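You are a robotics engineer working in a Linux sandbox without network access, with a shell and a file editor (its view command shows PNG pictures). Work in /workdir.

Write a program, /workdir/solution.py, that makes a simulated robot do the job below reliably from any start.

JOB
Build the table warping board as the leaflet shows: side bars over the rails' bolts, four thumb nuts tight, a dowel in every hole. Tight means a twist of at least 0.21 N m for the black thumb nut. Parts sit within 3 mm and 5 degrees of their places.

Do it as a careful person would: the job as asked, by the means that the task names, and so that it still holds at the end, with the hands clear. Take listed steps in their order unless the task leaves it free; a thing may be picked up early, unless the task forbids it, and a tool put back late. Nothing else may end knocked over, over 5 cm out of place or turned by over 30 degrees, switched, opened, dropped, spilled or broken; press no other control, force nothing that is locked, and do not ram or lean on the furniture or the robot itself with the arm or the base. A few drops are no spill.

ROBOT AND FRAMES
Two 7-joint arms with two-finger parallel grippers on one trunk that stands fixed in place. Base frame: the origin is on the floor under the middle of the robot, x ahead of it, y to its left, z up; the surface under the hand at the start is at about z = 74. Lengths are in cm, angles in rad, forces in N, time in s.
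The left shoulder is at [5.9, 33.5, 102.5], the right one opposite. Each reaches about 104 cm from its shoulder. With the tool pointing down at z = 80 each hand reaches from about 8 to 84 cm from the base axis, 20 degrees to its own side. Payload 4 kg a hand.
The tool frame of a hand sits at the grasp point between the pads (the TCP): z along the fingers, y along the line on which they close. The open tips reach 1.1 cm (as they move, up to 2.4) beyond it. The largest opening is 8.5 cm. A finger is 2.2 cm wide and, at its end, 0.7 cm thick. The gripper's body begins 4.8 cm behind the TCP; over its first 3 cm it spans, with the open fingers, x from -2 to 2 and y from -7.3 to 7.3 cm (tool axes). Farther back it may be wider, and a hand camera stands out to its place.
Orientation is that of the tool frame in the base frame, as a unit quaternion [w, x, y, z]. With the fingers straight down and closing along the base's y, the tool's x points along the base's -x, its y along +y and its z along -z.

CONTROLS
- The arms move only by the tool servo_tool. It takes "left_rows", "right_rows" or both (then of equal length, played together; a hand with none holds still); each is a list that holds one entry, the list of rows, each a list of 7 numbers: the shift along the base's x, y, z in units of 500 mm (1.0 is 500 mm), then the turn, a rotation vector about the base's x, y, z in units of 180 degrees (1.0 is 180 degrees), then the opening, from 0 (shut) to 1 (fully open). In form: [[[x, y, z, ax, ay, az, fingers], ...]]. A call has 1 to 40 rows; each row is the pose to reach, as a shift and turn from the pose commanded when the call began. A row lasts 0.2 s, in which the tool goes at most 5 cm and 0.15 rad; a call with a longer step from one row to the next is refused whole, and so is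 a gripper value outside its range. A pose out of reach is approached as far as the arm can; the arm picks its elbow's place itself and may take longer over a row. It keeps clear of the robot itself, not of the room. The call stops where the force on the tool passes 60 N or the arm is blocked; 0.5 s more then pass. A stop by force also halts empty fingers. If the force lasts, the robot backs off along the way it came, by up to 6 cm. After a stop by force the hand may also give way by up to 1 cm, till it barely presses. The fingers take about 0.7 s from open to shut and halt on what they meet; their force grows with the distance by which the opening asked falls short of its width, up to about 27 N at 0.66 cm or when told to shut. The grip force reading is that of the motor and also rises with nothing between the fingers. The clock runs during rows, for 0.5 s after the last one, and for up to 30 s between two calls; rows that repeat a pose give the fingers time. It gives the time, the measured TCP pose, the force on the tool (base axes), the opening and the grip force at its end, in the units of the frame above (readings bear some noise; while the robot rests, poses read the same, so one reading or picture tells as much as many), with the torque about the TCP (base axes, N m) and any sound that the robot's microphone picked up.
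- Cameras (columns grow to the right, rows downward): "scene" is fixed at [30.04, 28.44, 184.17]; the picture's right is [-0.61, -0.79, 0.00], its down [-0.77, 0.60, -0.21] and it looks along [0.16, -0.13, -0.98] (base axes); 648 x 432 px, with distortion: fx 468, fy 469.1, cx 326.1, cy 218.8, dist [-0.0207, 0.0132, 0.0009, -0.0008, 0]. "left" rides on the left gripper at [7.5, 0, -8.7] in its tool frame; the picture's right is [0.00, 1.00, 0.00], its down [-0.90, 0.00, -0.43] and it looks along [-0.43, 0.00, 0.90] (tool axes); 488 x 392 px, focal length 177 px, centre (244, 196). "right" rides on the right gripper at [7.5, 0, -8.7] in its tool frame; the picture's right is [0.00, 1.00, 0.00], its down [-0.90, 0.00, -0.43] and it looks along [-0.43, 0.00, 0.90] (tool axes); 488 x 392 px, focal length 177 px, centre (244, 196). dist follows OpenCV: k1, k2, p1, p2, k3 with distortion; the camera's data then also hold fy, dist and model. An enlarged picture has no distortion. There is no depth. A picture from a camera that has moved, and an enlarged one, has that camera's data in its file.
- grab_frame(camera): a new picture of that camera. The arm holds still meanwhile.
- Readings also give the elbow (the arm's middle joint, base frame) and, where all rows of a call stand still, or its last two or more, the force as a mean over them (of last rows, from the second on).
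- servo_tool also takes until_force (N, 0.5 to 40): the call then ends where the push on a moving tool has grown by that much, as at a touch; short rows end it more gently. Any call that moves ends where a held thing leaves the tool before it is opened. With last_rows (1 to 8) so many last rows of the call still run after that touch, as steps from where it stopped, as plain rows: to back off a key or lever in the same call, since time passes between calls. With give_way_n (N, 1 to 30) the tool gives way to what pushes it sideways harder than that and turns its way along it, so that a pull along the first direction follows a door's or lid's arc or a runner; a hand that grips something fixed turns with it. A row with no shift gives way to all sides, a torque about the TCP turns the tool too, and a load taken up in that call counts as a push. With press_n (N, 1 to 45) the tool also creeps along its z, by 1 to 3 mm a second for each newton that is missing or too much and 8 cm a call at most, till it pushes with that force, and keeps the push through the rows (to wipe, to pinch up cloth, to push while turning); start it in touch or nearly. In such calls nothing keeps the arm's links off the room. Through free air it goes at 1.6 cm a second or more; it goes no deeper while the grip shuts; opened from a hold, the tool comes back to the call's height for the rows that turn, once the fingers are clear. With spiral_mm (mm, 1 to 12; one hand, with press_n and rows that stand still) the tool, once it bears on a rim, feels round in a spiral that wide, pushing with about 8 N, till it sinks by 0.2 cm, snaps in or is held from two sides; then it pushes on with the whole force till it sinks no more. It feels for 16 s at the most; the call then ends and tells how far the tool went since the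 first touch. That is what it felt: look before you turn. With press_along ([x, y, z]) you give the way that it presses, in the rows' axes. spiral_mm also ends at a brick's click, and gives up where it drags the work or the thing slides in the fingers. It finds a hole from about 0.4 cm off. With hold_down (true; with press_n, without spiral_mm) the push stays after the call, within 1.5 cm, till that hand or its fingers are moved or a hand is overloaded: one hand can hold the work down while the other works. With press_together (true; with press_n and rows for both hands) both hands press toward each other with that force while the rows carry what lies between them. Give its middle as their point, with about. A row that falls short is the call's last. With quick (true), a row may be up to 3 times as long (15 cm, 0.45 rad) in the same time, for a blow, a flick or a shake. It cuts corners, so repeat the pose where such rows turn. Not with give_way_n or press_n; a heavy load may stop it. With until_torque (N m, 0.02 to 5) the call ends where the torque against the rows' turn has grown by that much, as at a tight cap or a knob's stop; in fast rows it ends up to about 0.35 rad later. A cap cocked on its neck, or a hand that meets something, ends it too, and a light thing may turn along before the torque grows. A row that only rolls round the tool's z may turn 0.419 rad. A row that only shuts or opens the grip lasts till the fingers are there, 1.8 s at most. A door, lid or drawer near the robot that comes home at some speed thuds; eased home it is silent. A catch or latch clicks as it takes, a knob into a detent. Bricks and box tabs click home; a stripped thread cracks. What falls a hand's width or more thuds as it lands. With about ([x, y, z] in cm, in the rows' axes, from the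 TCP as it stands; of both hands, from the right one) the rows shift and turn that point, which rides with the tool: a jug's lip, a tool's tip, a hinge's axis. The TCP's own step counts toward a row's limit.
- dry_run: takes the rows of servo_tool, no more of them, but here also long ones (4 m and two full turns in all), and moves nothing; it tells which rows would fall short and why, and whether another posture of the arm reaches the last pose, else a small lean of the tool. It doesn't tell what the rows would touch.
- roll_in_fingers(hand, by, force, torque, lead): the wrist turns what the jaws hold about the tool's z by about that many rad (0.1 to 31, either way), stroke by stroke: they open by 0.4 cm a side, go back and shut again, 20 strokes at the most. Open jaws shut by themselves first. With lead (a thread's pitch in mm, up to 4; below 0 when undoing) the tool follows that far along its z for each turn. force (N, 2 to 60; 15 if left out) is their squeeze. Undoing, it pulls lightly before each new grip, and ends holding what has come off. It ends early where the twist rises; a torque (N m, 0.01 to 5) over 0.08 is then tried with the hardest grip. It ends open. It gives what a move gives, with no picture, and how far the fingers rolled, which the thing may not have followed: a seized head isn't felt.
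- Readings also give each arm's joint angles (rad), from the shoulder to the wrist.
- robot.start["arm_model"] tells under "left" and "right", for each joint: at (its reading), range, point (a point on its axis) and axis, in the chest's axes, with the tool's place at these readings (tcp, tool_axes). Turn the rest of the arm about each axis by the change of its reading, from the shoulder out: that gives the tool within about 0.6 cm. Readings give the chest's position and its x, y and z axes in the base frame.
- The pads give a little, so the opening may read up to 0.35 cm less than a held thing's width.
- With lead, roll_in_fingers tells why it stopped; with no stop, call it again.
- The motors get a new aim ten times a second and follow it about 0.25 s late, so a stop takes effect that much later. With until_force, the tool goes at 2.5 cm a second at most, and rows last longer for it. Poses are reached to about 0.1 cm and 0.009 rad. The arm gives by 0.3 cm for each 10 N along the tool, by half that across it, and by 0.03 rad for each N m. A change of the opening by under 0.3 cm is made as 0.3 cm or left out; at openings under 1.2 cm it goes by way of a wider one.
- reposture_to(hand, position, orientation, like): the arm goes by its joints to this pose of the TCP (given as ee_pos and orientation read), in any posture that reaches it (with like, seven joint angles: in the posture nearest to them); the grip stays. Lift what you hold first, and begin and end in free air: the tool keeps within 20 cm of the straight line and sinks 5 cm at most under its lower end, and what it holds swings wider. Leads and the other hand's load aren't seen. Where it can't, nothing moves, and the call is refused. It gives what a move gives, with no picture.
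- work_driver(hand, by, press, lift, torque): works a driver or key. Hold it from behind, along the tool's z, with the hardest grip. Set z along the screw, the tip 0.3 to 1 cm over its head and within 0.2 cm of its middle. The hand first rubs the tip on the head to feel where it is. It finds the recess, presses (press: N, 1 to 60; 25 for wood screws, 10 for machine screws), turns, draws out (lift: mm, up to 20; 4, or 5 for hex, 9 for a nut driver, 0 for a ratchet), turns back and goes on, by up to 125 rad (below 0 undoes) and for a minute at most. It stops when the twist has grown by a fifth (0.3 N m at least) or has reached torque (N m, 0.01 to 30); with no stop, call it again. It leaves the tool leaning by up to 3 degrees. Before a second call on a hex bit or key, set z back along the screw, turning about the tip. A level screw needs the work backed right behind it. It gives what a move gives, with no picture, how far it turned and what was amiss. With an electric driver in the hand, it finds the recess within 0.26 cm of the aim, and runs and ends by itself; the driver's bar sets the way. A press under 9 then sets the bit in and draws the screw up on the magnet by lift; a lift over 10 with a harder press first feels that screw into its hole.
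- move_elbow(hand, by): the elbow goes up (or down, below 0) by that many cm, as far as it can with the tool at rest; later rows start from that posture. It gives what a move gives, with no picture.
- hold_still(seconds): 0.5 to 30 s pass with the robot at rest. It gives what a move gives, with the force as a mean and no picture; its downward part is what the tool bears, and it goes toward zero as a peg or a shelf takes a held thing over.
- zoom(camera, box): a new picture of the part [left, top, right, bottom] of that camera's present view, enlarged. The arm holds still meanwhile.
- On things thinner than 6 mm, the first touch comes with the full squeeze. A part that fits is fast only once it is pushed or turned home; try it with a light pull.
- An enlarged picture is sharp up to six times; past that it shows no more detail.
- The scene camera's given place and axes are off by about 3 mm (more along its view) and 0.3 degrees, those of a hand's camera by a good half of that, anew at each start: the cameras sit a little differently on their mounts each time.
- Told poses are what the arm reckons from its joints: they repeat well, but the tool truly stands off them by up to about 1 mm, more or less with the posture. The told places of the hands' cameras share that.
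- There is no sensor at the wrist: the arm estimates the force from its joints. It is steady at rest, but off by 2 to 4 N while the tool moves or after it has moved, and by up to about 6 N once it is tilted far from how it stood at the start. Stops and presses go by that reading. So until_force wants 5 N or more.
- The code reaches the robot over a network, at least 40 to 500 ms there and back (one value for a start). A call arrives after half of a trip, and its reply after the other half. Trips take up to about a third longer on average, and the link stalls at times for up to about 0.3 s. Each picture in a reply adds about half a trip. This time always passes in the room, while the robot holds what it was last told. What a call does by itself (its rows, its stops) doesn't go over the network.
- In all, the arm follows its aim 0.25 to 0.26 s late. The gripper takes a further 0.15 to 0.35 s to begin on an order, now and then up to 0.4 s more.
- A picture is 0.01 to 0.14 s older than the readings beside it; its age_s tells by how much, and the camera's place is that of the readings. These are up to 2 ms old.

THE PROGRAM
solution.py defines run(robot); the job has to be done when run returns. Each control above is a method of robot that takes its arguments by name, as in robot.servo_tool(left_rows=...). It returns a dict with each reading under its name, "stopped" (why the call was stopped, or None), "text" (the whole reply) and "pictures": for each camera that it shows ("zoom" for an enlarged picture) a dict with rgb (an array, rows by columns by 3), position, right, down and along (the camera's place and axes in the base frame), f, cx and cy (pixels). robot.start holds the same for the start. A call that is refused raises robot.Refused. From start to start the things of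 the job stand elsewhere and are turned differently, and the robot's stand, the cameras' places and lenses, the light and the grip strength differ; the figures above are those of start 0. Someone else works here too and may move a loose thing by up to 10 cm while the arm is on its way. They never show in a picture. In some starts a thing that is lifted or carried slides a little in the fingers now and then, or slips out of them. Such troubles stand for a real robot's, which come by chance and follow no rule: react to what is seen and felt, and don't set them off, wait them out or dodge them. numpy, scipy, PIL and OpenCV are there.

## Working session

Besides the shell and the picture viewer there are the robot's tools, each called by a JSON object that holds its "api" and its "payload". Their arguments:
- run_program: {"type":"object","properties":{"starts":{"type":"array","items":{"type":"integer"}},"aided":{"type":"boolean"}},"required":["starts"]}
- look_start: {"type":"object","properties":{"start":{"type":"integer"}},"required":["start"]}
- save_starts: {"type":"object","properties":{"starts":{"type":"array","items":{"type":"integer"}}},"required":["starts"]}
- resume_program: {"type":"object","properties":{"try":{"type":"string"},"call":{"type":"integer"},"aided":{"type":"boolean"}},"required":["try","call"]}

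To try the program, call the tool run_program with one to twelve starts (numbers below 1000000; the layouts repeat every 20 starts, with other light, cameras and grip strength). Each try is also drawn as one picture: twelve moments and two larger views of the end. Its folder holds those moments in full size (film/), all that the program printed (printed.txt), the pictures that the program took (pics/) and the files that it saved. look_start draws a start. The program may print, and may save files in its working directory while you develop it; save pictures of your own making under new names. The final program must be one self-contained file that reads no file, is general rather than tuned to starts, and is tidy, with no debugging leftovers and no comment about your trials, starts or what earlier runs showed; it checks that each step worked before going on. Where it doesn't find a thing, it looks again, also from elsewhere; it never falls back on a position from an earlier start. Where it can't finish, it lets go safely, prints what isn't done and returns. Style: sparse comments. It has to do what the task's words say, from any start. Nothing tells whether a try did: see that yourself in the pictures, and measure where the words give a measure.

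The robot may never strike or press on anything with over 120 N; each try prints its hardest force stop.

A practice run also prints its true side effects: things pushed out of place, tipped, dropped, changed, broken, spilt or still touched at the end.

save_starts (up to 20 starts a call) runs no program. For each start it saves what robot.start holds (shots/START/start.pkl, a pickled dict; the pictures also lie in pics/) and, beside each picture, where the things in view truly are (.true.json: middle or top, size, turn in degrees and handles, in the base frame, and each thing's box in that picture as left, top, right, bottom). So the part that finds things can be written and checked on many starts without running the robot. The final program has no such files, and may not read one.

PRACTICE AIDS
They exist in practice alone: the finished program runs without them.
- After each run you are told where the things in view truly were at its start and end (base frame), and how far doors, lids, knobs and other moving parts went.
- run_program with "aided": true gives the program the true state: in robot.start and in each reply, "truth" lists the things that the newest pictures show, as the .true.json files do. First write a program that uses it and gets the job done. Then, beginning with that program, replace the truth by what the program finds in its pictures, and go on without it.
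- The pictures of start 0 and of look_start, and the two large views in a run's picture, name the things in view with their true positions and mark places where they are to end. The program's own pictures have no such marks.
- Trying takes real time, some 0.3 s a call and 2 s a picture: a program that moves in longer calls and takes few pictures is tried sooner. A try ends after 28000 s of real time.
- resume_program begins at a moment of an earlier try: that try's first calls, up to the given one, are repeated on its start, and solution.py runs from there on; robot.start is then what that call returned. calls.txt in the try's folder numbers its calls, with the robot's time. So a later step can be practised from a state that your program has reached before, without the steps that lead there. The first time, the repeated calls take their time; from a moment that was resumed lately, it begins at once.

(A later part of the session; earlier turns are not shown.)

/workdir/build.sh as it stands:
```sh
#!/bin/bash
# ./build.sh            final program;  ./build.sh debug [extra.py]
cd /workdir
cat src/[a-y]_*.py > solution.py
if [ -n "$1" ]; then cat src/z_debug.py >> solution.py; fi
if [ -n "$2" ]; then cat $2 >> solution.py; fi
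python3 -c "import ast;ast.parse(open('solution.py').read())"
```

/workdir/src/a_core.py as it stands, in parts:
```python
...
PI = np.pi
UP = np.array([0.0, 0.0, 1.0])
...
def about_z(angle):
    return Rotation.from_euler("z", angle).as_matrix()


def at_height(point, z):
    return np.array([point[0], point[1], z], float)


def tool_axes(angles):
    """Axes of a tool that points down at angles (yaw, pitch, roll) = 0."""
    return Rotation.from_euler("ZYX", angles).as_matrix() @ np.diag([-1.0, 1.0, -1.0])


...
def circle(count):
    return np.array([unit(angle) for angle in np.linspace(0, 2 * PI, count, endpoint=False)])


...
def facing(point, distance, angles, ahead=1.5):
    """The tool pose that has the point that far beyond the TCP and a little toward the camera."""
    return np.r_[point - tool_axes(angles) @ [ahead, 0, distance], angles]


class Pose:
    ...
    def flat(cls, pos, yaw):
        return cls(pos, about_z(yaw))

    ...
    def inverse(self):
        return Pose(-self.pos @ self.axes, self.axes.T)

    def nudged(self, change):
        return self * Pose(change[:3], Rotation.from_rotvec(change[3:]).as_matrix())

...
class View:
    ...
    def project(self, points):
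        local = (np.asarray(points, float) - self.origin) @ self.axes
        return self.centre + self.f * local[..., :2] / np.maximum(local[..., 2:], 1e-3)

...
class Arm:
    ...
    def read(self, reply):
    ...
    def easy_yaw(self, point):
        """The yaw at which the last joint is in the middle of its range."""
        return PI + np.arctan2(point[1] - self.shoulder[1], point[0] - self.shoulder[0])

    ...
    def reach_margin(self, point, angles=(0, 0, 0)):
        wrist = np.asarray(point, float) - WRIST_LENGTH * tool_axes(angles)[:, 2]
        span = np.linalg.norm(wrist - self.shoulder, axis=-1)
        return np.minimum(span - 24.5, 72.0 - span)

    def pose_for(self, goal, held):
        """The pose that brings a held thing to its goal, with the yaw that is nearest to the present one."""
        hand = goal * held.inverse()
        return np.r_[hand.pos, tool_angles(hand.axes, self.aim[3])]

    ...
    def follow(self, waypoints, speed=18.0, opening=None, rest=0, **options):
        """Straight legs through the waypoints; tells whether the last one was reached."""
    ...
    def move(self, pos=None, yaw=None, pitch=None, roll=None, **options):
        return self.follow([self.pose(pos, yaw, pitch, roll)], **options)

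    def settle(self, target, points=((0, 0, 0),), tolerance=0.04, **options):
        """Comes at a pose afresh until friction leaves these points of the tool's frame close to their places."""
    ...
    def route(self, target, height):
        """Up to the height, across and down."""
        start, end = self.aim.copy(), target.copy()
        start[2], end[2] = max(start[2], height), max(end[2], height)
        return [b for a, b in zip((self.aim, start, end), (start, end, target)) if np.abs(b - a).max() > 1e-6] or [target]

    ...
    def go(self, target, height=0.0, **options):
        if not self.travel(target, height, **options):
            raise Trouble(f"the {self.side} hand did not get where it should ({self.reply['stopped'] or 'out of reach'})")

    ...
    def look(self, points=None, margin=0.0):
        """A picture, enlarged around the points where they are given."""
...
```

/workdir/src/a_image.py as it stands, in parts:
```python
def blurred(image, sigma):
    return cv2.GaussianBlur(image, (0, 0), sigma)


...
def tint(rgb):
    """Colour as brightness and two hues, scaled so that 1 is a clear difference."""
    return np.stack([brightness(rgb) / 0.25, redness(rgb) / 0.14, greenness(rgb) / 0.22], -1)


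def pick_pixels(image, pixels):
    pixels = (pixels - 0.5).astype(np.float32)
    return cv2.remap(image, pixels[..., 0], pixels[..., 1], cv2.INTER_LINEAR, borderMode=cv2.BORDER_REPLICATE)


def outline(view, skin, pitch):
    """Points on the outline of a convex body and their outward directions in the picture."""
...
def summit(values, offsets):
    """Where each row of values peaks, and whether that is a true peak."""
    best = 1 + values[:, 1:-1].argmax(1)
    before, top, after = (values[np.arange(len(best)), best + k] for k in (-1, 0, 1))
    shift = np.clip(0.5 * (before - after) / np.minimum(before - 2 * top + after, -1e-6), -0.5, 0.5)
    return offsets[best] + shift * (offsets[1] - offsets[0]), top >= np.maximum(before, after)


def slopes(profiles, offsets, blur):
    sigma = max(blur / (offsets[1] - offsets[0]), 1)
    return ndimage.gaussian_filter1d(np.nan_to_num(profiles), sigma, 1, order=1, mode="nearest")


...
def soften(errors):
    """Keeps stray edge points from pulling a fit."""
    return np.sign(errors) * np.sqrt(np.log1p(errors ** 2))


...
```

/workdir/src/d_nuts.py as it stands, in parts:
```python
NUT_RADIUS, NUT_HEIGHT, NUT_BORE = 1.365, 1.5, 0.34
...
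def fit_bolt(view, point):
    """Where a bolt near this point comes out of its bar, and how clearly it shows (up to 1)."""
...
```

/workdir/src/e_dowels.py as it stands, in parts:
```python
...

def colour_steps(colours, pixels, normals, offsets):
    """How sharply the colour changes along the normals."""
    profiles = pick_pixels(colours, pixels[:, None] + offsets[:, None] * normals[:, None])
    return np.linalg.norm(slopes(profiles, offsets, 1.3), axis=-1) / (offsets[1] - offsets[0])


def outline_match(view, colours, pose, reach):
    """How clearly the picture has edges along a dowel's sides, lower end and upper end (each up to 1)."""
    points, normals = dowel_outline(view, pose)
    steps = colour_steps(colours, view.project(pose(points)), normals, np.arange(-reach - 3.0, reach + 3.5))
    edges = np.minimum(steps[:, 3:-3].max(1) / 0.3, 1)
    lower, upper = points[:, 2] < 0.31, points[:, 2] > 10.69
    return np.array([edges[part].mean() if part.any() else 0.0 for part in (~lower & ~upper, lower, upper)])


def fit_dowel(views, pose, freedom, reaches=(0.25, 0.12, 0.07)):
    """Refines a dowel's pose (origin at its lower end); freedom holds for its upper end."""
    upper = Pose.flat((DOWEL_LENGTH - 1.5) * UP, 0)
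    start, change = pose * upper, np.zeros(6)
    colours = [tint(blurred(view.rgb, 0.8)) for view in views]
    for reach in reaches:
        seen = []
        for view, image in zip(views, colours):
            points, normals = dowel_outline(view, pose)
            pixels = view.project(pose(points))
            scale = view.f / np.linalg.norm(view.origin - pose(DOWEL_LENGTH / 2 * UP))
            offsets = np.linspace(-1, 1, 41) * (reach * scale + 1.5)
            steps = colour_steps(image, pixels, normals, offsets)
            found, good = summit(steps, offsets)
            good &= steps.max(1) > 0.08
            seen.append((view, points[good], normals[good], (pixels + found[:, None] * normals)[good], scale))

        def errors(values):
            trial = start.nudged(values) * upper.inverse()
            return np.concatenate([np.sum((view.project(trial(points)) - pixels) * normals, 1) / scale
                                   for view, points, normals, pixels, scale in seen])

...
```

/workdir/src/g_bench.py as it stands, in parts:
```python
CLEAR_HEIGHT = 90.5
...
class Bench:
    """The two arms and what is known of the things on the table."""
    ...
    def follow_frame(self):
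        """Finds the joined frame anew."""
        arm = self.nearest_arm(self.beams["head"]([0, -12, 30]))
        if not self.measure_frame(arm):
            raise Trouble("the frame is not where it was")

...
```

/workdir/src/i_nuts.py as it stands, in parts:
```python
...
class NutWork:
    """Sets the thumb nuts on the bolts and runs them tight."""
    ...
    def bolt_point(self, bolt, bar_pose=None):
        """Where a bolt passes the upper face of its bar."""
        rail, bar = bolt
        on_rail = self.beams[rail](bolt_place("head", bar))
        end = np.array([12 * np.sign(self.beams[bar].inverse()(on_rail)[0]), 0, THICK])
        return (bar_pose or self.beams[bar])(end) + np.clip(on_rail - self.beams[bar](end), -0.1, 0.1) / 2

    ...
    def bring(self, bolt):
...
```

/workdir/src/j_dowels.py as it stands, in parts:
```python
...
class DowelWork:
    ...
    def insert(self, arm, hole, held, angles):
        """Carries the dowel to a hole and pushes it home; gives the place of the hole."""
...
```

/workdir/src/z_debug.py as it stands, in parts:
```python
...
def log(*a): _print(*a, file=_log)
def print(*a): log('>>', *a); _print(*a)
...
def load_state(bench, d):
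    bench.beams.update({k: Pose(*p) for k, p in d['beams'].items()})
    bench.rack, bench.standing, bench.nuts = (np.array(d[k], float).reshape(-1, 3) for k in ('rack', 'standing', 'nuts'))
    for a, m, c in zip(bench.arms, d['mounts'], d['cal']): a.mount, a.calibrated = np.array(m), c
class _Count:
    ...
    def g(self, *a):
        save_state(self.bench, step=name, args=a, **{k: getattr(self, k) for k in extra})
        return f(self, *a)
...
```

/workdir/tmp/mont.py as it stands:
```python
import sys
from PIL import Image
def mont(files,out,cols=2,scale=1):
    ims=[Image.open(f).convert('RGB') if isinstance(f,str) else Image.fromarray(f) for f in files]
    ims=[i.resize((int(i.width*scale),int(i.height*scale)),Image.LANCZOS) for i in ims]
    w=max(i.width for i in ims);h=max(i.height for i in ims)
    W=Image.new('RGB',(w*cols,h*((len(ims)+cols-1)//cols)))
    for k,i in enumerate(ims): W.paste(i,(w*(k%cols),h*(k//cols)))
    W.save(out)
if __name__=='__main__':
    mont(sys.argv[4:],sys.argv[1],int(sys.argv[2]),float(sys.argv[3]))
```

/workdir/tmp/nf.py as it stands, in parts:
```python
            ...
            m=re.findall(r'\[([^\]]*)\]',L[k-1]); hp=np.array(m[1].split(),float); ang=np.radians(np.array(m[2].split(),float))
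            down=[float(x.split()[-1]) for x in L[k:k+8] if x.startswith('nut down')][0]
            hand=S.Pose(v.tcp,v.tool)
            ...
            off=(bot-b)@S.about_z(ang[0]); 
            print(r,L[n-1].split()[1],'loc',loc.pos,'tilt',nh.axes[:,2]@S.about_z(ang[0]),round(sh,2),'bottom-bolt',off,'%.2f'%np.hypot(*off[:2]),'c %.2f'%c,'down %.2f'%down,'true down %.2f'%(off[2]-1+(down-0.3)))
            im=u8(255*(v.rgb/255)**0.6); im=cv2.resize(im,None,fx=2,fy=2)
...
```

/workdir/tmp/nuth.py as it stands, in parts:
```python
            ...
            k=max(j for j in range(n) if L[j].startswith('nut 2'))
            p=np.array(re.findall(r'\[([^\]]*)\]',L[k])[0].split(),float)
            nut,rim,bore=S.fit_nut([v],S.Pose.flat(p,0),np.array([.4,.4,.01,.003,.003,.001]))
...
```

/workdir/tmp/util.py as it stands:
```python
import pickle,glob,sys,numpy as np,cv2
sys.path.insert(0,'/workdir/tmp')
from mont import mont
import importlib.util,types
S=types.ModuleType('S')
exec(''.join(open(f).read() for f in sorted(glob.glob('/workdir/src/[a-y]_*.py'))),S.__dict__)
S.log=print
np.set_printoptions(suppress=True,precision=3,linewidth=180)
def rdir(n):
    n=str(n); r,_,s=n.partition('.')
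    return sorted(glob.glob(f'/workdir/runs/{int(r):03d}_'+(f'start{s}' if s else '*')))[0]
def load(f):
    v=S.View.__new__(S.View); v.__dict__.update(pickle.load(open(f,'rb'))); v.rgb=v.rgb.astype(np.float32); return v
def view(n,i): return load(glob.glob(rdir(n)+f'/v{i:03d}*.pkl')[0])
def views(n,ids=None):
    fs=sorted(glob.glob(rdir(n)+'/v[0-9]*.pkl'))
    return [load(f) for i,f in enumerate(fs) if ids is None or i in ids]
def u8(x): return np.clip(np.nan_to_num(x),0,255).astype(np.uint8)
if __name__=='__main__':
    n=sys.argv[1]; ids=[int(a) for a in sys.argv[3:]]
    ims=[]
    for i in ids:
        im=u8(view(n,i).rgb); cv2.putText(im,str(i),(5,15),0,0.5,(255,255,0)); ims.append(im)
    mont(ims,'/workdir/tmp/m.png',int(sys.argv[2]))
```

View /workdir/tmp/m.png

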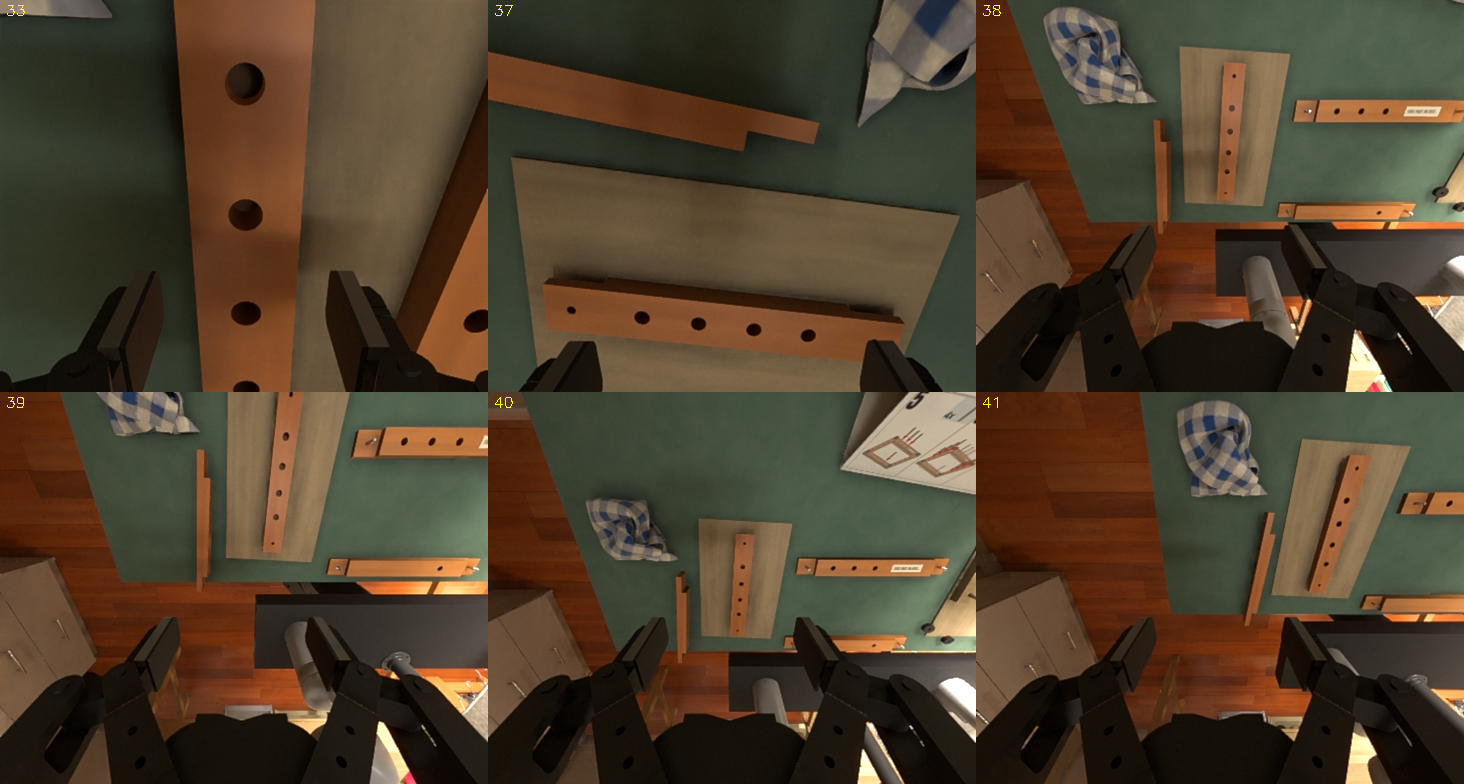

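```bash
cd /workdir && W=160 ./lg 024_start19 | sed -n '/TROUBLE the side bar is not in/,+14p'; for r in 023_start0 023_start5 023_start7 023_start19 024_start0 024_start5 024_start7 024_start19; do echo $r; grep -h "^held" runs/$r/log.txt | cut -c1-70 | tr '\n' ';'; echo; done; grep -h "^in hand" runs/024_start5/log.txt | tail -12 | cut -c1-100
```

```text
TROUBLE the side bar is not in the fingers
frame False [54.52, 21.06, 74.02] -90.04 ('foot', [-0.04, -23.97], 0.05) ('right', [15.95, -11.92], -0.06) ('left', [-42.47, -14.58], -3.02)
located head [54.585, 20.97, 74.168] -89.97 0.007
located foot [30.514, 21.074, 74.026] -89.91 0.008
located right [42.525, 5.091, 74.001] 180.0 0.0
located left [40.002, 63.649, 74.568] -1.14 0.001
shows 1.0
held 0.9736842105263158 [-0.02 -0.02 -0.01] 0.0028527077553146974
settled 1 0.028
down -0.02145864756970467
frame True [54.53, 21.01, 74.04] -90.04 ('foot', [-0.05, -23.95], 0.03) ('right', [15.94, -11.92], -0.06)
located left [40.079, 63.576, 74.608] -2.95 0.001
shows 1.0
held 0.9736842105263158 [-0.05 -0.03 -0.03] 0.011207951953579851
settled 1 0.044
023_start0
held 0.9615384615384616 [0.14 0.03 0.  ] 0.0038140524337494687;held 0.9736842105263158 [0.09 0.03 0.03] 0.007856791023626238;held 0.9736842105263158 [0.06 0.03 0.05] 0.006353939153163951;
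023_start5
held 0.9285714285714286 [ 0.02  0.07 -0.03] 0.008828621507623254;held 0.9615384615384616 [ 0.04  0.07 -0.02] 0.0021278076425180256;held 0.9605263157894737 [ 0.05 -0.08 -0.  ] 0.006137466855415445;held 0.9736842105263158 [-0.01 -0.07 -0.02] 0.008453667932118802;
023_start7
held 0.9285714285714286 [ 0.04  0.01 -0.  ] 0.0016677742818364605;held 0.9615384615384616 [ 0.09  0.   -0.25] 0.009887217916125146;held 0.9736842105263158 [ 0.11  0.   -0.2 ] 0.004778604986259211;held 0.9736842105263158 [-0.06 -0.01 -0.03] 0.002284711206596793;
023_start19
held 0.819672131147541 [-0.01 -0.04 -0.04] 0.0021185433444967823;
024_start0
held 0.9423076923076923 [ 0.07 -0.01 -0.01] 0.004100884395799406;held 0.9615384615384616 [ 0.04 -0.01 -0.05] 0.005999439926115569;held 0.9736842105263158 [ 0.   -0.01  0.  ] 0.0057484968985500335;held 0.9736842105263158 [-0.   -0.01 -0.25] 0.003651012045701533;
024_start5
held 0.9285714285714286 [-0.01  0.06 -0.05] 0.0026812489207142195;held 0.9615384615384616 [0.06 0.06 0.02] 0.009252434028328793;held 0.9615384615384616 [ 0.04  0.05 -0.03] 0.002751842990186742;held 0.9615384615384616 [ 0.02  0.05 -0.07] 0.0019015538858469646;held 0.9736842105263158 [-0.02 -0.06  0.03] 0.006598105727654551;held 0.9736842105263158 [-0.06 -0.06 -0.02] 0.008035230031345143;
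024_start7
held 0.9285714285714286 [-0.    0.   -0.04] 0.003800401619893603;held 0.9615384615384616 [0.05 0.   0.02] 0.004501793428054513;held 0.9615384615384616 [ 0.08  0.   -0.04] 0.003473194001690474;
024_start19
held 0.819672131147541 [ 0.03  0.03 -0.05] 0.003844954666667081;held 0.9285714285714286 [0.01 0.03 0.01] 0.0017591816735796357;held 0.9615384615384616 [ 0.01 -0.03 -0.11] 0.005058781920922223;held 0.9615384615384616 [ 0.01 -0.03 -0.12] 0.0030240792938508567;held 0.9736842105263158 [ 0.04  0.03 -0.35] 0.002801874448676534;held 0.9736842105263158 [-0.02 -0.02 -0.01] 0.0028527077553146974;held 0.9736842105263158 [-0.05 -0.03 -0.03] 0.011207951953579851;
in hand [ 0.01 -0.02  0.03] [-0.06 -0.05 11.03] [1.   0.85 1.  ]
in hand [-0.   -0.03  0.02] [-0.06 -0.1  11.02] [1.   0.87 1.  ]
in hand [ 0.04 -0.04  0.03] [-0.01 -0.1  11.03] [1.   0.78 1.  ]
in hand [0.03 0.02 0.  ] [-0.03 -0.01 11.  ] [1.   0.82 1.  ]
in hand [ 0.02 -0.   -0.07] [ 0.07 -0.03 10.93] [1.   0.87 1.  ]
in hand [ 0.02 -0.01 -0.07] [ 0.05 -0.04 10.93] [0.99 0.77 1.  ]
in hand [-0.   -0.01 -0.06] [ 0.02 -0.05 10.94] [1.  0.8 1. ]
in hand [ 0.03 -0.02  0.01] [-0.02 -0.03 11.01] [1.  0.9 1. ]
in hand [ 0.01  0.02 -0.02] [-0.04  0.03 10.98] [0.96 0.88 1.  ]
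in hand [ 0.09 -0.   -0.01] [ 0.02 -0.05 10.99] [0.96 0.85 1.  ]
in hand [0.05 0.02 0.  ] [-0.02 -0.   11.  ] [0.97 0.83 1.  ]
in hand [ 0.04  0.02 -0.02] [-0.03  0.04 10.98] [0.97 0.89 1.  ]
```

```bash
cd /workdir
python3 - <<'EOF'
p='/workdir/src/a_image.py'
s=open(p).read()
s+='''

def colour_steps(colours, pixels, normals, offsets):
    """How sharply the colour changes along the normals."""
    profiles = pick_pixels(colours, pixels[:, None] + offsets[:, None] * normals[:, None])
    return np.linalg.norm(slopes(profiles, offsets, 1.3), axis=-1) / (offsets[1] - offsets[0])


def fit_body(views, edges, pose, freedom, reaches):
    """Refines a pose by the colour steps along edges(view, pose); freedom is the expected size of its errors.

    Also gives the least share of the edges that a view bears out."""
    start, change = pose, np.zeros(6)
    colours = [tint(blurred(view.rgb, 0.8)) for view in views]
    for reach in reaches:
        seen = []
        for view, image in zip(views, colours):
            points, normals = edges(view, pose)
            pixels = view.project(points)
            scale = view.f / np.linalg.norm(view.origin - points.mean(0))
            offsets = np.linspace(-1, 1, 41) * (reach * scale + 1.5)
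            steps = colour_steps(image, pixels, normals, offsets)
            found, good = summit(steps, offsets)
            good &= steps.max(1) > 0.08
            seen.append((view, pose.inverse()(points), normals, pixels + found[:, None] * normals, scale, good))

        def errors(values):
            trial = start.nudged(values)
            return [np.sum((view.project(trial(points)) - pixels) * normals, 1)[good] / scale
                    for view, points, normals, pixels, scale, good in seen]

        change = least_squares(lambda v: np.r_[soften(np.concatenate(errors(v)) / (0.3 * reach)), v / freedom],
                               change, x_scale=[1, 1, 1, 0.1, 0.1, 0.1], max_nfev=25).x
        pose = start.nudged(change)
    return pose, min(np.sum(np.abs(error) < 0.06) / len(entry[1]) for entry, error in zip(seen, errors(change)))
'''
open(p,'w').write(s)
p='/workdir/src/e_dowels.py'
s=open(p).read()
a=s.index('def colour_steps'); b=s.index('def outline_match')
s=s[:a]+s[b:]
open(p,'w').write(s)
EOF
cat > tmp/nutfit3.py <<'EOF'
import sys,re; sys.path.insert(0,'tmp')
from util import *
S.log=lambda *a:None
H=float(sys.argv[1])
def edges(view,pose,held=False):
    rim=S.NUT_RADIUS*S.circle(48)
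    parts=[S.outline(view,pose(np.vstack([rim,rim-H*S.UP])),0.2),S.outline(view,pose(rim),0.2),S.outline(view,pose(S.NUT_BORE*S.circle(24)),0.2)]
    p,n=(np.vstack(x) for x in zip(*parts))
    keep=np.unique(p.round(3),axis=0,return_index=True)[1]
    p,n=p[keep],n[keep]
    if held:
        k=np.abs(((p-pose.pos)@view.tool)[:,1])<1.1; p,n=p[k],n[k]
    return p,n
for r in sys.argv[3:]:
    L=open(rdir(r)+'/log.txt').read().split('\n')
    for n,l in enumerate(L):
        if l.startswith('nut 2') and 'e' in sys.argv[2]:
            k=max(j for j in range(n) if L[j].startswith('nut 1'))
            vs=[view(r,int(L[j-1].split()[1])) for j in (k,n)]
            p=np.array(re.findall(r'\[([^\]]*)\]',L[k])[0].split(),float)
            nut,sh=S.fit_body(vs,edges,S.Pose.flat(p,0),np.array([.4,.4,.5,.15,.15,.001]),(0.4,0.2,0.1))
            print(r,l,'|',nut.pos,round(nut.tilt,3),round(sh,2))
        if l.startswith('in hand') and l.count('[')==1 and 'h' in sys.argv[2]:
            v=view(r,int(L[n-1].split()[1]))
            k=next(j for j in range(n,len(L)) if L[j].startswith('settled'))
            m=re.findall(r'\[([^\]]*)\]',L[k-1]); hp=np.array(m[1].split(),float); ang=np.radians(np.array(m[2].split(),float))
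            down=[float(x.split()[-1]) for x in L[k:k+8] if x.startswith('nut down')][0]
            hand=S.Pose(v.tcp,v.tool)
            guess=S.Pose.flat(hand([0,0,1.3]),ang[0])
            nut,sh=S.fit_body([v],lambda v,p:edges(v,p,True),guess,np.array([0.3,0.1,0.2,0.01,0.1,0.001]),(0.3,0.15,0.08))
            loc=hand.inverse()*nut
            nh=(S.Pose(hp,S.tool_axes(ang))*loc)
            bot=nh(-1.4*S.UP)
            b,c=S.fit_bolt(v,S.at_height(bot,76.4))
            off=(bot-b)@S.about_z(ang[0]); 
            print(r,L[n-1].split()[1],'loc',loc.pos,'tilt',(nh.axes[:,2]@S.about_z(ang[0]))[0].round(3),round(sh,2),'bottom-bolt',off[:2],'true down %.2f'%(off[2]-1+(down-0.3)))
EOF
python3 tmp/nutfit3.py 1.1 eh 24.0 24.5 24.19
```

```text
24.0 nut 2 [37.85 -6.86 75.28] 0.09 1.0 1.0 | [37.855 -6.842 75.343] 0.163 0.88
24.0 53 loc [0.379 0.022 1.285] tilt 0.101 0.92 bottom-bolt [ 0.07  -0.766] true down 0.12
24.0 nut 2 [ 40.69 -15.14  76.05] 0.019 1.0 1.0 | [ 40.692 -15.142  76.023] 0.015 0.95
24.0 60 loc [-0.003  0.009  1.229] tilt -0.012 0.98 bottom-bolt [0.013 0.008] true down -0.38
24.0 nut 2 [59.21 -0.49 78.48] 0.171 0.85 1.0 | [59.227 -0.479 78.572] 0.027 0.72
24.0 nut 2 [59.23 -0.35 77.82] 0.099 0.83 1.0 | [59.233 -0.337 77.881] 0.031 0.81
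24.0 nut 2 [ 45.51 -22.44  75.97] 0.044 1.0 1.0 | [ 45.51  -22.443  75.949] 0.053 0.88
24.0 71 loc [ 0.197 -0.047  1.263] tilt -0.011 1.0 bottom-bolt [ 0.069 -0.032] true down -0.32
24.0 nut 2 [35.22 -0.34 78.19] 0.045 1.0 1.0 | [35.209 -0.34  78.225] 0.03 0.87
24.0 nut 2 [35.22 -0.42 77.77] 0.078 1.0 1.0 | [35.21  -0.416 77.803] 0.021 0.79
24.0 nut 2 [ 61.78 -28.97  75.39] 0.017 1.0 1.0 | [ 61.781 -28.972  75.394] 0.01 0.88
24.0 nut 2 [ 61.77 -28.99  75.42] 0.023 1.0 1.0 | [ 61.764 -28.988  75.427] 0.003 0.88
24.0 nut 2 [ 61.79 -29.02  75.36] 0.01 1.0 1.0 | [ 61.784 -29.029  75.368] 0.02 0.86
24.0 nut 2 [ 61.77 -29.02  75.43] 0.021 1.0 1.0 | [ 61.765 -29.023  75.439] 0.02 0.84
24.0 nut 2 [ 61.79 -28.98  75.41] 0.021 1.0 1.0 | [ 61.784 -28.978  75.421] 0.007 0.87
24.0 nut 2 [ 61.78 -28.98  75.31] 0.012 1.0 1.0 | [ 61.771 -28.985  75.327] 0.004 0.84
24.0 nut 2 [ 61.77 -28.98  75.44] 0.025 1.0 1.0 | [ 61.768 -28.985  75.456] 0.005 0.89
24.0 nut 2 [ 61.75 -28.98  75.34] 0.017 1.0 1.0 | [ 61.745 -28.986  75.357] 0.004 0.83
24.5 nut 2 [32.42 -1.82 75.6 ] 0.44 0.98 1.0 | [32.422 -1.844 75.517] 0.276 0.66
24.5 58 loc [-0.072 -0.053  1.46 ] tilt -0.039 1.0 bottom-bolt [0.047 0.029] true down -0.50
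24.5 nut 2 [52.66  4.92 78.5 ] 0.237 0.75 1.0 | [52.677  4.93  78.565] 0.037 0.77
24.5 nut 2 [52.61  4.96 77.71] 0.037 0.75 1.0 | [52.613  4.964 77.747] 0.031 0.76
24.5 nut 2 [52.58  4.95 77.7 ] 0.06 0.77 1.0 | [52.587  4.958 77.748] 0.044 0.76
24.5 nut 2 [31.94 -9.99 76.12] 0.029 1.0 1.0 | [31.942 -9.996 76.126] 0.021 0.94
24.5 72 loc [-0.108 -0.048  1.309] tilt -0.004 0.97 bottom-bolt [ 0.073 -0.023] true down -0.47
24.5 nut 2 [28.61  7.03 78.37] 0.166 0.96 1.0 | [28.615  7.034 78.397] 0.019 0.9
24.5 nut 2 [28.48  7.13 77.72] 0.117 0.9 1.0 | [28.495  7.136 77.768] 0.029 0.84
24.5 nut 2 [ 25.57 -23.06  75.57] 0.138 0.98 1.0 | [ 25.576 -23.062  75.626] 0.116 0.9
24.5 82 loc [ 0.043 -0.04   1.417] tilt -0.007 0.98 bottom-bolt [-0.086 -0.009] true down 0.01
24.5 nut 2 [ 41.7  -23.33  75.34] 0.012 1.0 1.0 | [ 41.693 -23.333  75.356] 0.011 0.89
24.5 89 loc [-0.091 -0.044  1.212] tilt -0.008 0.98 bottom-bolt [-0.013  0.031] true down -0.06
24.5 nut 2 [55.02 37.07 78.35] 0.074 1.0 1.0 | [55.016 37.079 78.38 ] 0.01 0.88
24.5 nut 2 [54.98 37.09 77.62] 0.035 1.0 1.0 | [54.97  37.103 77.682] 0.007 0.84
24.5 nut 2 [59.7  42.56 75.47] 0.024 1.0 1.0 | [59.7   42.565 75.462] 0.023 0.9
24.5 134 loc [-0.07  -0.047  1.323] tilt -0.019 0.98 bottom-bolt [ 0.015 -0.003] true down -0.41
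24.5 nut 2 [31.21 39.01 78.38] 0.059 1.0 0.96 | [31.201 39.035 78.441] 0.031 0.8
24.5 nut 2 [31.25 39.18 77.74] 0.077 1.0 1.0 | [31.242 39.194 77.789] 0.036 0.8
24.19 nut 2 [29.06 -3.85 76.13] 0.014 1.0 1.0 | [29.072 -3.844 76.16 ] 0.015 0.94
24.19 68 loc [-0.15   0.017  1.381] tilt -0.005 0.95 bottom-bolt [-0.02   0.035] true down -0.04
24.19 69 loc [-0.126  0.024  1.376] tilt -0.049 0.95 bottom-bolt [ 0.109 -0.018] true down -0.39
24.19 nut 2 [54.52  5.04 78.46] 0.163 1.0 1.0 | [54.527  5.054 78.494] 0.003 0.89
24.19 nut 2 [54.48  5.06 77.74] 0.044 0.9 1.0 | [54.486  5.071 77.798] 0.035 0.69
24.19 nut 2 [ 34.27 -14.04  76.22] 0.025 0.98 1.0 | [ 34.268 -14.057  76.19 ] 0.014 0.75
24.19 80 loc [ 0.142 -0.009  1.394] tilt 0.003 1.0 bottom-bolt [0.018 0.047] true down -0.09
24.19 nut 2 [30.54  5.15 78.59] 0.073 1.0 1.0 | [30.534  5.156 78.625] 0.023 0.84
24.19 nut 2 [30.55  5.15 77.84] 0.049 1.0 1.0 | [30.537  5.154 77.887] 0.037 0.78
24.19 nut 2 [ 28.07 -21.37  76.14] 0.011 1.0 1.0 | [ 28.069 -21.374  76.121] 0.035 0.89
24.19 90 loc [-0.175  0.033  1.089] tilt -0.016 0.92 bottom-bolt [-0.1    0.007] true down 0.01
24.19 nut 2 [ 36.05 -24.93  75.49] 0.01 1.0 1.0 | [ 36.052 -24.921  75.492] 0.062 0.86
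24.19 97 loc [-0.056  0.024  1.395] tilt -0.017 0.97 bottom-bolt [ 0.023 -0.032] true down -0.03
24.19 nut 2 [53.54 37.57 77.65] 0.221 0.44 0.0 | [53.616 37.566 77.846] 0.204 0.52
24.19 nut 2 [53.47 37.4  77.12] 0.273 0.48 0.0 | [53.47  37.492 77.413] 0.092 0.44
24.19 nut 2 [57.02 40.35 75.56] 0.036 0.94 1.0 | [57.014 40.356 75.571] 0.062 0.89
24.19 141 loc [-0.01   0.019  1.39 ] tilt 0.002 0.97 bottom-bolt [ 0.03  -0.002] true down 0.01
24.19 142 loc [0.005 0.008 1.354] tilt 0.02 0.97 bottom-bolt [-0.07   0.005] true down -0.02
24.19 nut 2 [54.75 36.85 78.43] 0.069 1.0 1.0 | [54.74  36.858 78.478] 0.003 0.85
24.19 nut 2 [54.72 36.83 77.74] 0.072 1.0 1.0 | [54.714 36.839 77.778] 0.011 0.83
24.19 nut 2 [49.99 38.1  77.74] 0.019 1.0 1.0 | [49.989 38.116 77.78 ] 0.027 0.91
24.19 174 loc [0.096 0.021 1.562] tilt 0.001 1.0 bottom-bolt [-0.105  0.046] true down 0.06
24.19 nut 2 [31.95 37.65 77.65] 0.248 0.52 0.0 | [31.937 37.644 78.048] 0.135 0.35
```

```bash
cd /workdir && cat > tmp/mkstate.py <<'EOF'
import sys,pickle,numpy as np
sys.path.insert(0,'/workdir/tmp')
from util import rdir
d=pickle.load(open(rdir(sys.argv[1])+f'/state{int(sys.argv[2]):04d}.pkl','rb'))
def c(x):
    if isinstance(x,np.ndarray): return x.tolist()
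    if isinstance(x,dict): return {k:c(v) for k,v in x.items()}
    if isinstance(x,(list,)): return [c(v) for v in x]
    if isinstance(x,tuple): return tuple(c(v) for v in x)
    if isinstance(x,np.generic): return x.item()
    return x
print('STATE =',repr(c(d)))
EOF
python3 tmp/mkstate.py 24.19 338 > tmp/t9.py
cat >> tmp/t9.py <<'EOF'
def edges9(view,pose):
    rim=NUT_RADIUS*circle(48)
    parts=[outline(view,pose(np.vstack([rim,rim-1.1*UP])),0.2),outline(view,pose(rim),0.2),outline(view,pose(NUT_BORE*circle(24)),0.2)]
    p,n=(np.vstack(x) for x in zip(*parts))
    keep=np.unique(p.round(3),axis=0,return_index=True)[1]
    p,n=p[keep],n[keep]
    k=np.abs(((p-pose.pos)@view.tool)[:,1])<1.1
    return p[k],n[k]
def put_on(self, arm, bolt, held, angles):
    b=self.bench; o=arm.partner
    arm.go(arm.pose([42,12,96],PI/2+0.5),96)
    p=arm.hand(held.pos)
    for pitch,dz in ((1.2,0),(1.5,0)):
        t=facing(p,12,(o.easy_yaw(p),pitch,0),3)
        if o.reach_margin(t[:3],t[3:])>0 and o.follow(o.route(t,100)): o.look(p,2.5)
    def above(point,gap,held): 
        return arm.pose_for(Pose.flat(point+(1.0+gap+1.4)*UP,(arm.hand*held).yaw),held)
    point=self.bolt_point(bolt)
    arm.go(np.r_[point+[0,0,6.7],angles],CLEAR_HEIGHT)
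    held=arm.hand.inverse()*Pose.flat(arm.hand(held.pos),angles[0])
    R=about_z(angles[0])
    tests=[(x,0,0) for x in (0.06,0,-0.06,-0.12,0.12,0.18,0.24)]+[(0.06,y,0) for y in (0.06,0.12,-0.06,-0.12)]+[(0.2,0.1,1),(-0.2,0,1),(0.06,-0.3,1),(0.06,0,1),(0.4,0.1,1)]
    for dx,dy,sp in tests:
        arm.go(above(point,3,held),speed=6)
        v=arm.look([point,arm.hand(held.pos)],2.5)
        nut,sh=fit_body([v],edges9,arm.hand*held,np.array([0.3,0.1,0.2,0.01,0.1,0.001]),(0.3,0.15,0.08))
        held=arm.hand.inverse()*nut
        point,c=fit_bolt(v,point)
        arm.settle(above(point+R@[dx,dy,0],0.3,held),[held(-1.4*UP)],0.03,speed=6)
        off=((arm.hand*held)(-1.4*UP)-point)@R
        arm.move(above(point+R@[dx,dy,0],-0.9,held)[:3],speed=1.0,until_force=6)
        d1=(arm.hand*held)(-1.4*UP)[2]-point[2]-1
        d2=None
        if sp:
            arm.move(press_n=8,spiral_mm=4,press_along=[0,0,-1],rest=2)
            d2=((arm.hand*held)(-1.4*UP)-point-UP)@R
        v=arm.look(arm.hand(held.pos),2.5)
        n2,sh2=fit_body([v],edges9,arm.hand*held,np.array([0.3,0.1,0.2,0.01,0.1,0.001]),(0.3,0.15,0.08))
        log('TRY',dx,dy,'off',off[:2].round(3),'loc',held.pos,'tilt %.3f'%nut.tilt,'sh %.2f c %.2f'%(sh,c),'bolt',point,'down %.2f'%d1,d2,'seen',(n2.pos-point)@R,'%.3f %.2f'%(n2.tilt,sh2))
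        arm.move(arm.aim[:3]+UP,speed=3)
    raise SystemError
NutWork.put_on=put_on
def run(robot):
    bench=Bench(robot); load_state(bench,STATE)
    w=NutWork(bench); bench.follow_frame()
    try: w.bring(('head','left'))
    except SystemError: pass
EOF
./build.sh d tmp/t9.py
```

```text
(no output)
```

{"api": "resume_program", "payload": {"try": "024_start19", "call": 338, "aided": true}}

```text
start 19: the program ran to its end; ended at 1259 s after 146 calls; force stops 0; side effects: wb knob3 is still touched; picture: runs/025_start19/film.png
truly, at the start (base frame, cm): head rail middle [48.2, 20.1, 75.7], turned 88.0 degrees; foot rail middle [46.4, 46.1, 76.3], turned 178.0 degrees; side bar middle [45.4, 53.9, 75.8], turned -90.0 degrees; side bar middle [40.0, 63.4, 75.8], turned 87.0 degrees; birch dowel middle [39.5, -5.7, 80.3], turned -90.0 degrees; birch dowel middle [39.5, -10.2, 80.3], turned -90.0 degrees; birch dowel middle [39.5, -14.7, 80.3], turned -90.0 degrees; birch dowel middle [39.5, -19.2, 80.3], turned -90.0 degrees; birch dowel middle [44.0, -5.7, 80.3], turned -90.0 degrees; birch dowel middle [44.0, -10.2, 80.3], turned -90.0 degrees; birch dowel middle [44.0, -14.7, 80.3], turned -90.0 degrees; birch dowel middle [44.0, -19.2, 80.3], turned -90.0 degrees; birch dowel middle [48.5, -5.7, 80.3], turned -90.0 degrees; birch dowel middle [48.5, -10.2, 80.3], turned -90.0 degrees; birch dowel middle [48.5, -14.7, 80.3], turned -90.0 degrees; birch dowel middle [48.5, -19.2, 80.3], turned -90.0 degrees
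truly, at the end (base frame, cm): head rail middle [54.2, 22.0, 75.7], turned -91.0 degrees; foot rail middle [30.2, 22.1, 75.7], turned -91.0 degrees; side bar middle [42.0, 6.1, 75.2], turned -90.0 degrees; side bar middle [42.4, 38.0, 75.2], turned 90.0 degrees; birch dowel middle [39.5, -5.7, 80.3], turned -90.0 degrees; birch dowel middle [39.5, -10.2, 80.3], turned -90.0 degrees; birch dowel middle [39.5, -14.7, 80.3], turned -90.0 degrees; birch dowel middle [39.5, -19.2, 80.3], turned -90.0 degrees; birch dowel middle [44.0, -5.7, 80.3], turned -90.0 degrees; birch dowel middle [44.0, -10.2, 80.3], turned -90.0 degrees; birch dowel middle [44.0, -14.7, 80.3], turned -90.0 degrees; birch dowel middle [44.0, -19.2, 80.3], turned -90.0 degrees; birch dowel middle [48.5, -5.7, 80.3], turned -90.0 degrees; birch dowel middle [48.5, -10.2, 80.3], turned -90.0 degrees; birch dowel middle [48.5, -14.7, 80.3], turned -90.0 degrees; birch dowel middle [48.5, -19.2, 80.3], turned -90.0 degrees
```

```bash
cd /workdir && W=220 ./lg 025 | grep -v settled; grep -E "spiral|felt|sank" runs/025_start19/log.txt | cut -c1-420; grep -n view runs/025_start19/log.txt | head -12 | tr '\n' ' '; python3 tmp/util.py 25 3 5 6 7
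```

```text
frame True [54.65, 20.95, 74.06] -90.42 ('foot', [0.02, -23.87], -0.16) ('right', [15.96, -11.99], 0.35) ('left', [-15.97, -11.93], 0.4)
nut 1 [ 36.01 -24.88  75.49] 1.0 1.0
nut 2 [ 36.02 -24.89  75.61] 0.021 1.0 1.0
plan left 0.81 4.2 [ 36.02 -24.89  76.87] [102.68   0.     0.  ] [184.03   0.     0.  ]
nut 3 [-0.   -0.12 -0.08] 1.0
TRY 0.06 0 off [0.06 0.02] loc [-0.07  0.03  1.41] tilt 0.003 sh 1.00 c 0.87 bolt [54.82 37.02 76.46] down -0.44 None seen [0.04 0.03 1.99] 0.003 0.95
TRY 0 0 off [ 0.01 -0.01] loc [-0.1   0.03  1.42] tilt 0.006 sh 1.00 c 0.88 bolt [54.79 37.01 76.46] down -0.47 None seen [-0.02  0.02  1.97] 0.001 1.00
TRY -0.06 0 off [-0.05 -0.01] loc [-0.1   0.03  1.41] tilt 0.003 sh 0.94 c 0.89 bolt [54.77 37.02 76.46] down -0.09 None seen [-0.12  0.    2.34] 0.007 0.98
TRY -0.12 0 off [-0.1  -0.02] loc [-0.1   0.03  1.41] tilt 0.008 sh 1.00 c 0.89 bolt [54.86 37.01 76.46] down -0.02 None seen [-0.17 -0.    2.41] 0.007 0.97
TRY 0.12 0 off [ 0.15 -0.01] loc [-0.1   0.03  1.42] tilt 0.003 sh 0.98 c 0.90 bolt [54.86 36.99 76.46] down -0.47 None seen [ 0.08 -0.03  1.96] 0.002 0.97
TRY 0.18 0 off [ 0.19 -0.03] loc [-0.1   0.03  1.42] tilt 0.005 sh 0.98 c 0.89 bolt [54.8  37.02 76.46] down -0.48 None seen [ 0.1  -0.04  1.96] 0.002 0.95
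TRY 0.24 0 off [ 0.24 -0.02] loc [-0.1   0.03  1.41] tilt 0.005 sh 0.95 c 0.91 bolt [54.72 37.08 76.46] down -0.03 None seen [0.18 0.03 2.4 ] 0.008 1.00
TRY 0.06 0.06 off [0.08 0.05] loc [-0.1   0.03  1.41] tilt 0.006 sh 1.00 c 0.89 bolt [54.58 37.08 76.46] down -0.44 None seen [0.02 0.05 2.  ] 0.003 1.00
TRY 0.06 0.12 off [0.04 0.1 ] loc [-0.1   0.03  1.43] tilt 0.009 sh 0.98 c 0.89 bolt [54.56 37.05 76.46] down -0.05 None seen [-0.01  0.15  2.39] 0.012 0.98
TRY 0.06 -0.06 off [ 0.09 -0.07] loc [-0.1   0.03  1.42] tilt 0.012 sh 1.00 c 0.89 bolt [54.56 37.06 76.46] down -0.46 None seen [ 0.09 -0.04  1.99] 0.004 0.98
TRY 0.06 -0.12 off [ 0.05 -0.13] loc [-0.1   0.03  1.41] tilt 0.001 sh 0.98 c 0.89 bolt [54.49 37.13 76.46] down -0.46 None seen [ 0.06 -0.07  1.98] 0.002 0.97
TRY 0.2 0.1 off [0.17 0.1 ] loc [-0.1   0.03  1.41] tilt 0.002 sh 1.00 c 0.89 bolt [54.49 37.29 76.46] down -0.44 [ 0.01  0.03 -0.48] seen [-0.02  0.03  1.98] 0.001 0.98
TRY -0.2 0 off [-0.23  0.03] loc [-0.09  0.03  1.38] tilt 0.005 sh 0.97 c 0.89 bolt [54.46 36.97 76.46] down -0.02 [-0.54 -0.2  -0.48] seen [-0.58 -0.2   1.97] 0.002 0.95
TRY 0.06 -0.3 off [ 0.03 -0.32] loc [-0.1   0.03  1.38] tilt 0.005 sh 0.97 c 0.86 bolt [54.77 36.86 76.46] down -0.06 [ 0.61 -0.44 -0.47] seen [ 0.58 -0.44  1.98] 0.007 0.98
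TRY 0.06 0 off [ 0.03 -0.04] loc [-0.1   0.03  1.36] tilt 0.003 sh 1.00 c 0.59 bolt [54.28 37.65 76.46] down -0.46 [ 0.03  0.07 -0.44] seen [0.01 0.07 2.01] 0.007 0.98
TRY 0.4 0.1 off [0.41 0.08] loc [-0.09  0.03  1.35] tilt 0.018 sh 0.98 c 0.88 bolt [54.09 37.65 76.46] down -0.03 [-0.19 -0.4  -0.48] seen [-0.23 -0.39  1.97] 0.004 1.00
4:  view 0 8:  view 1 11:  view 2 13:  view 3 18:  view 4 26:  view 5 31:  view 6 35:  view 7 39:  view 8 43:  view 9 47:  view 10 51:  view 11 
```

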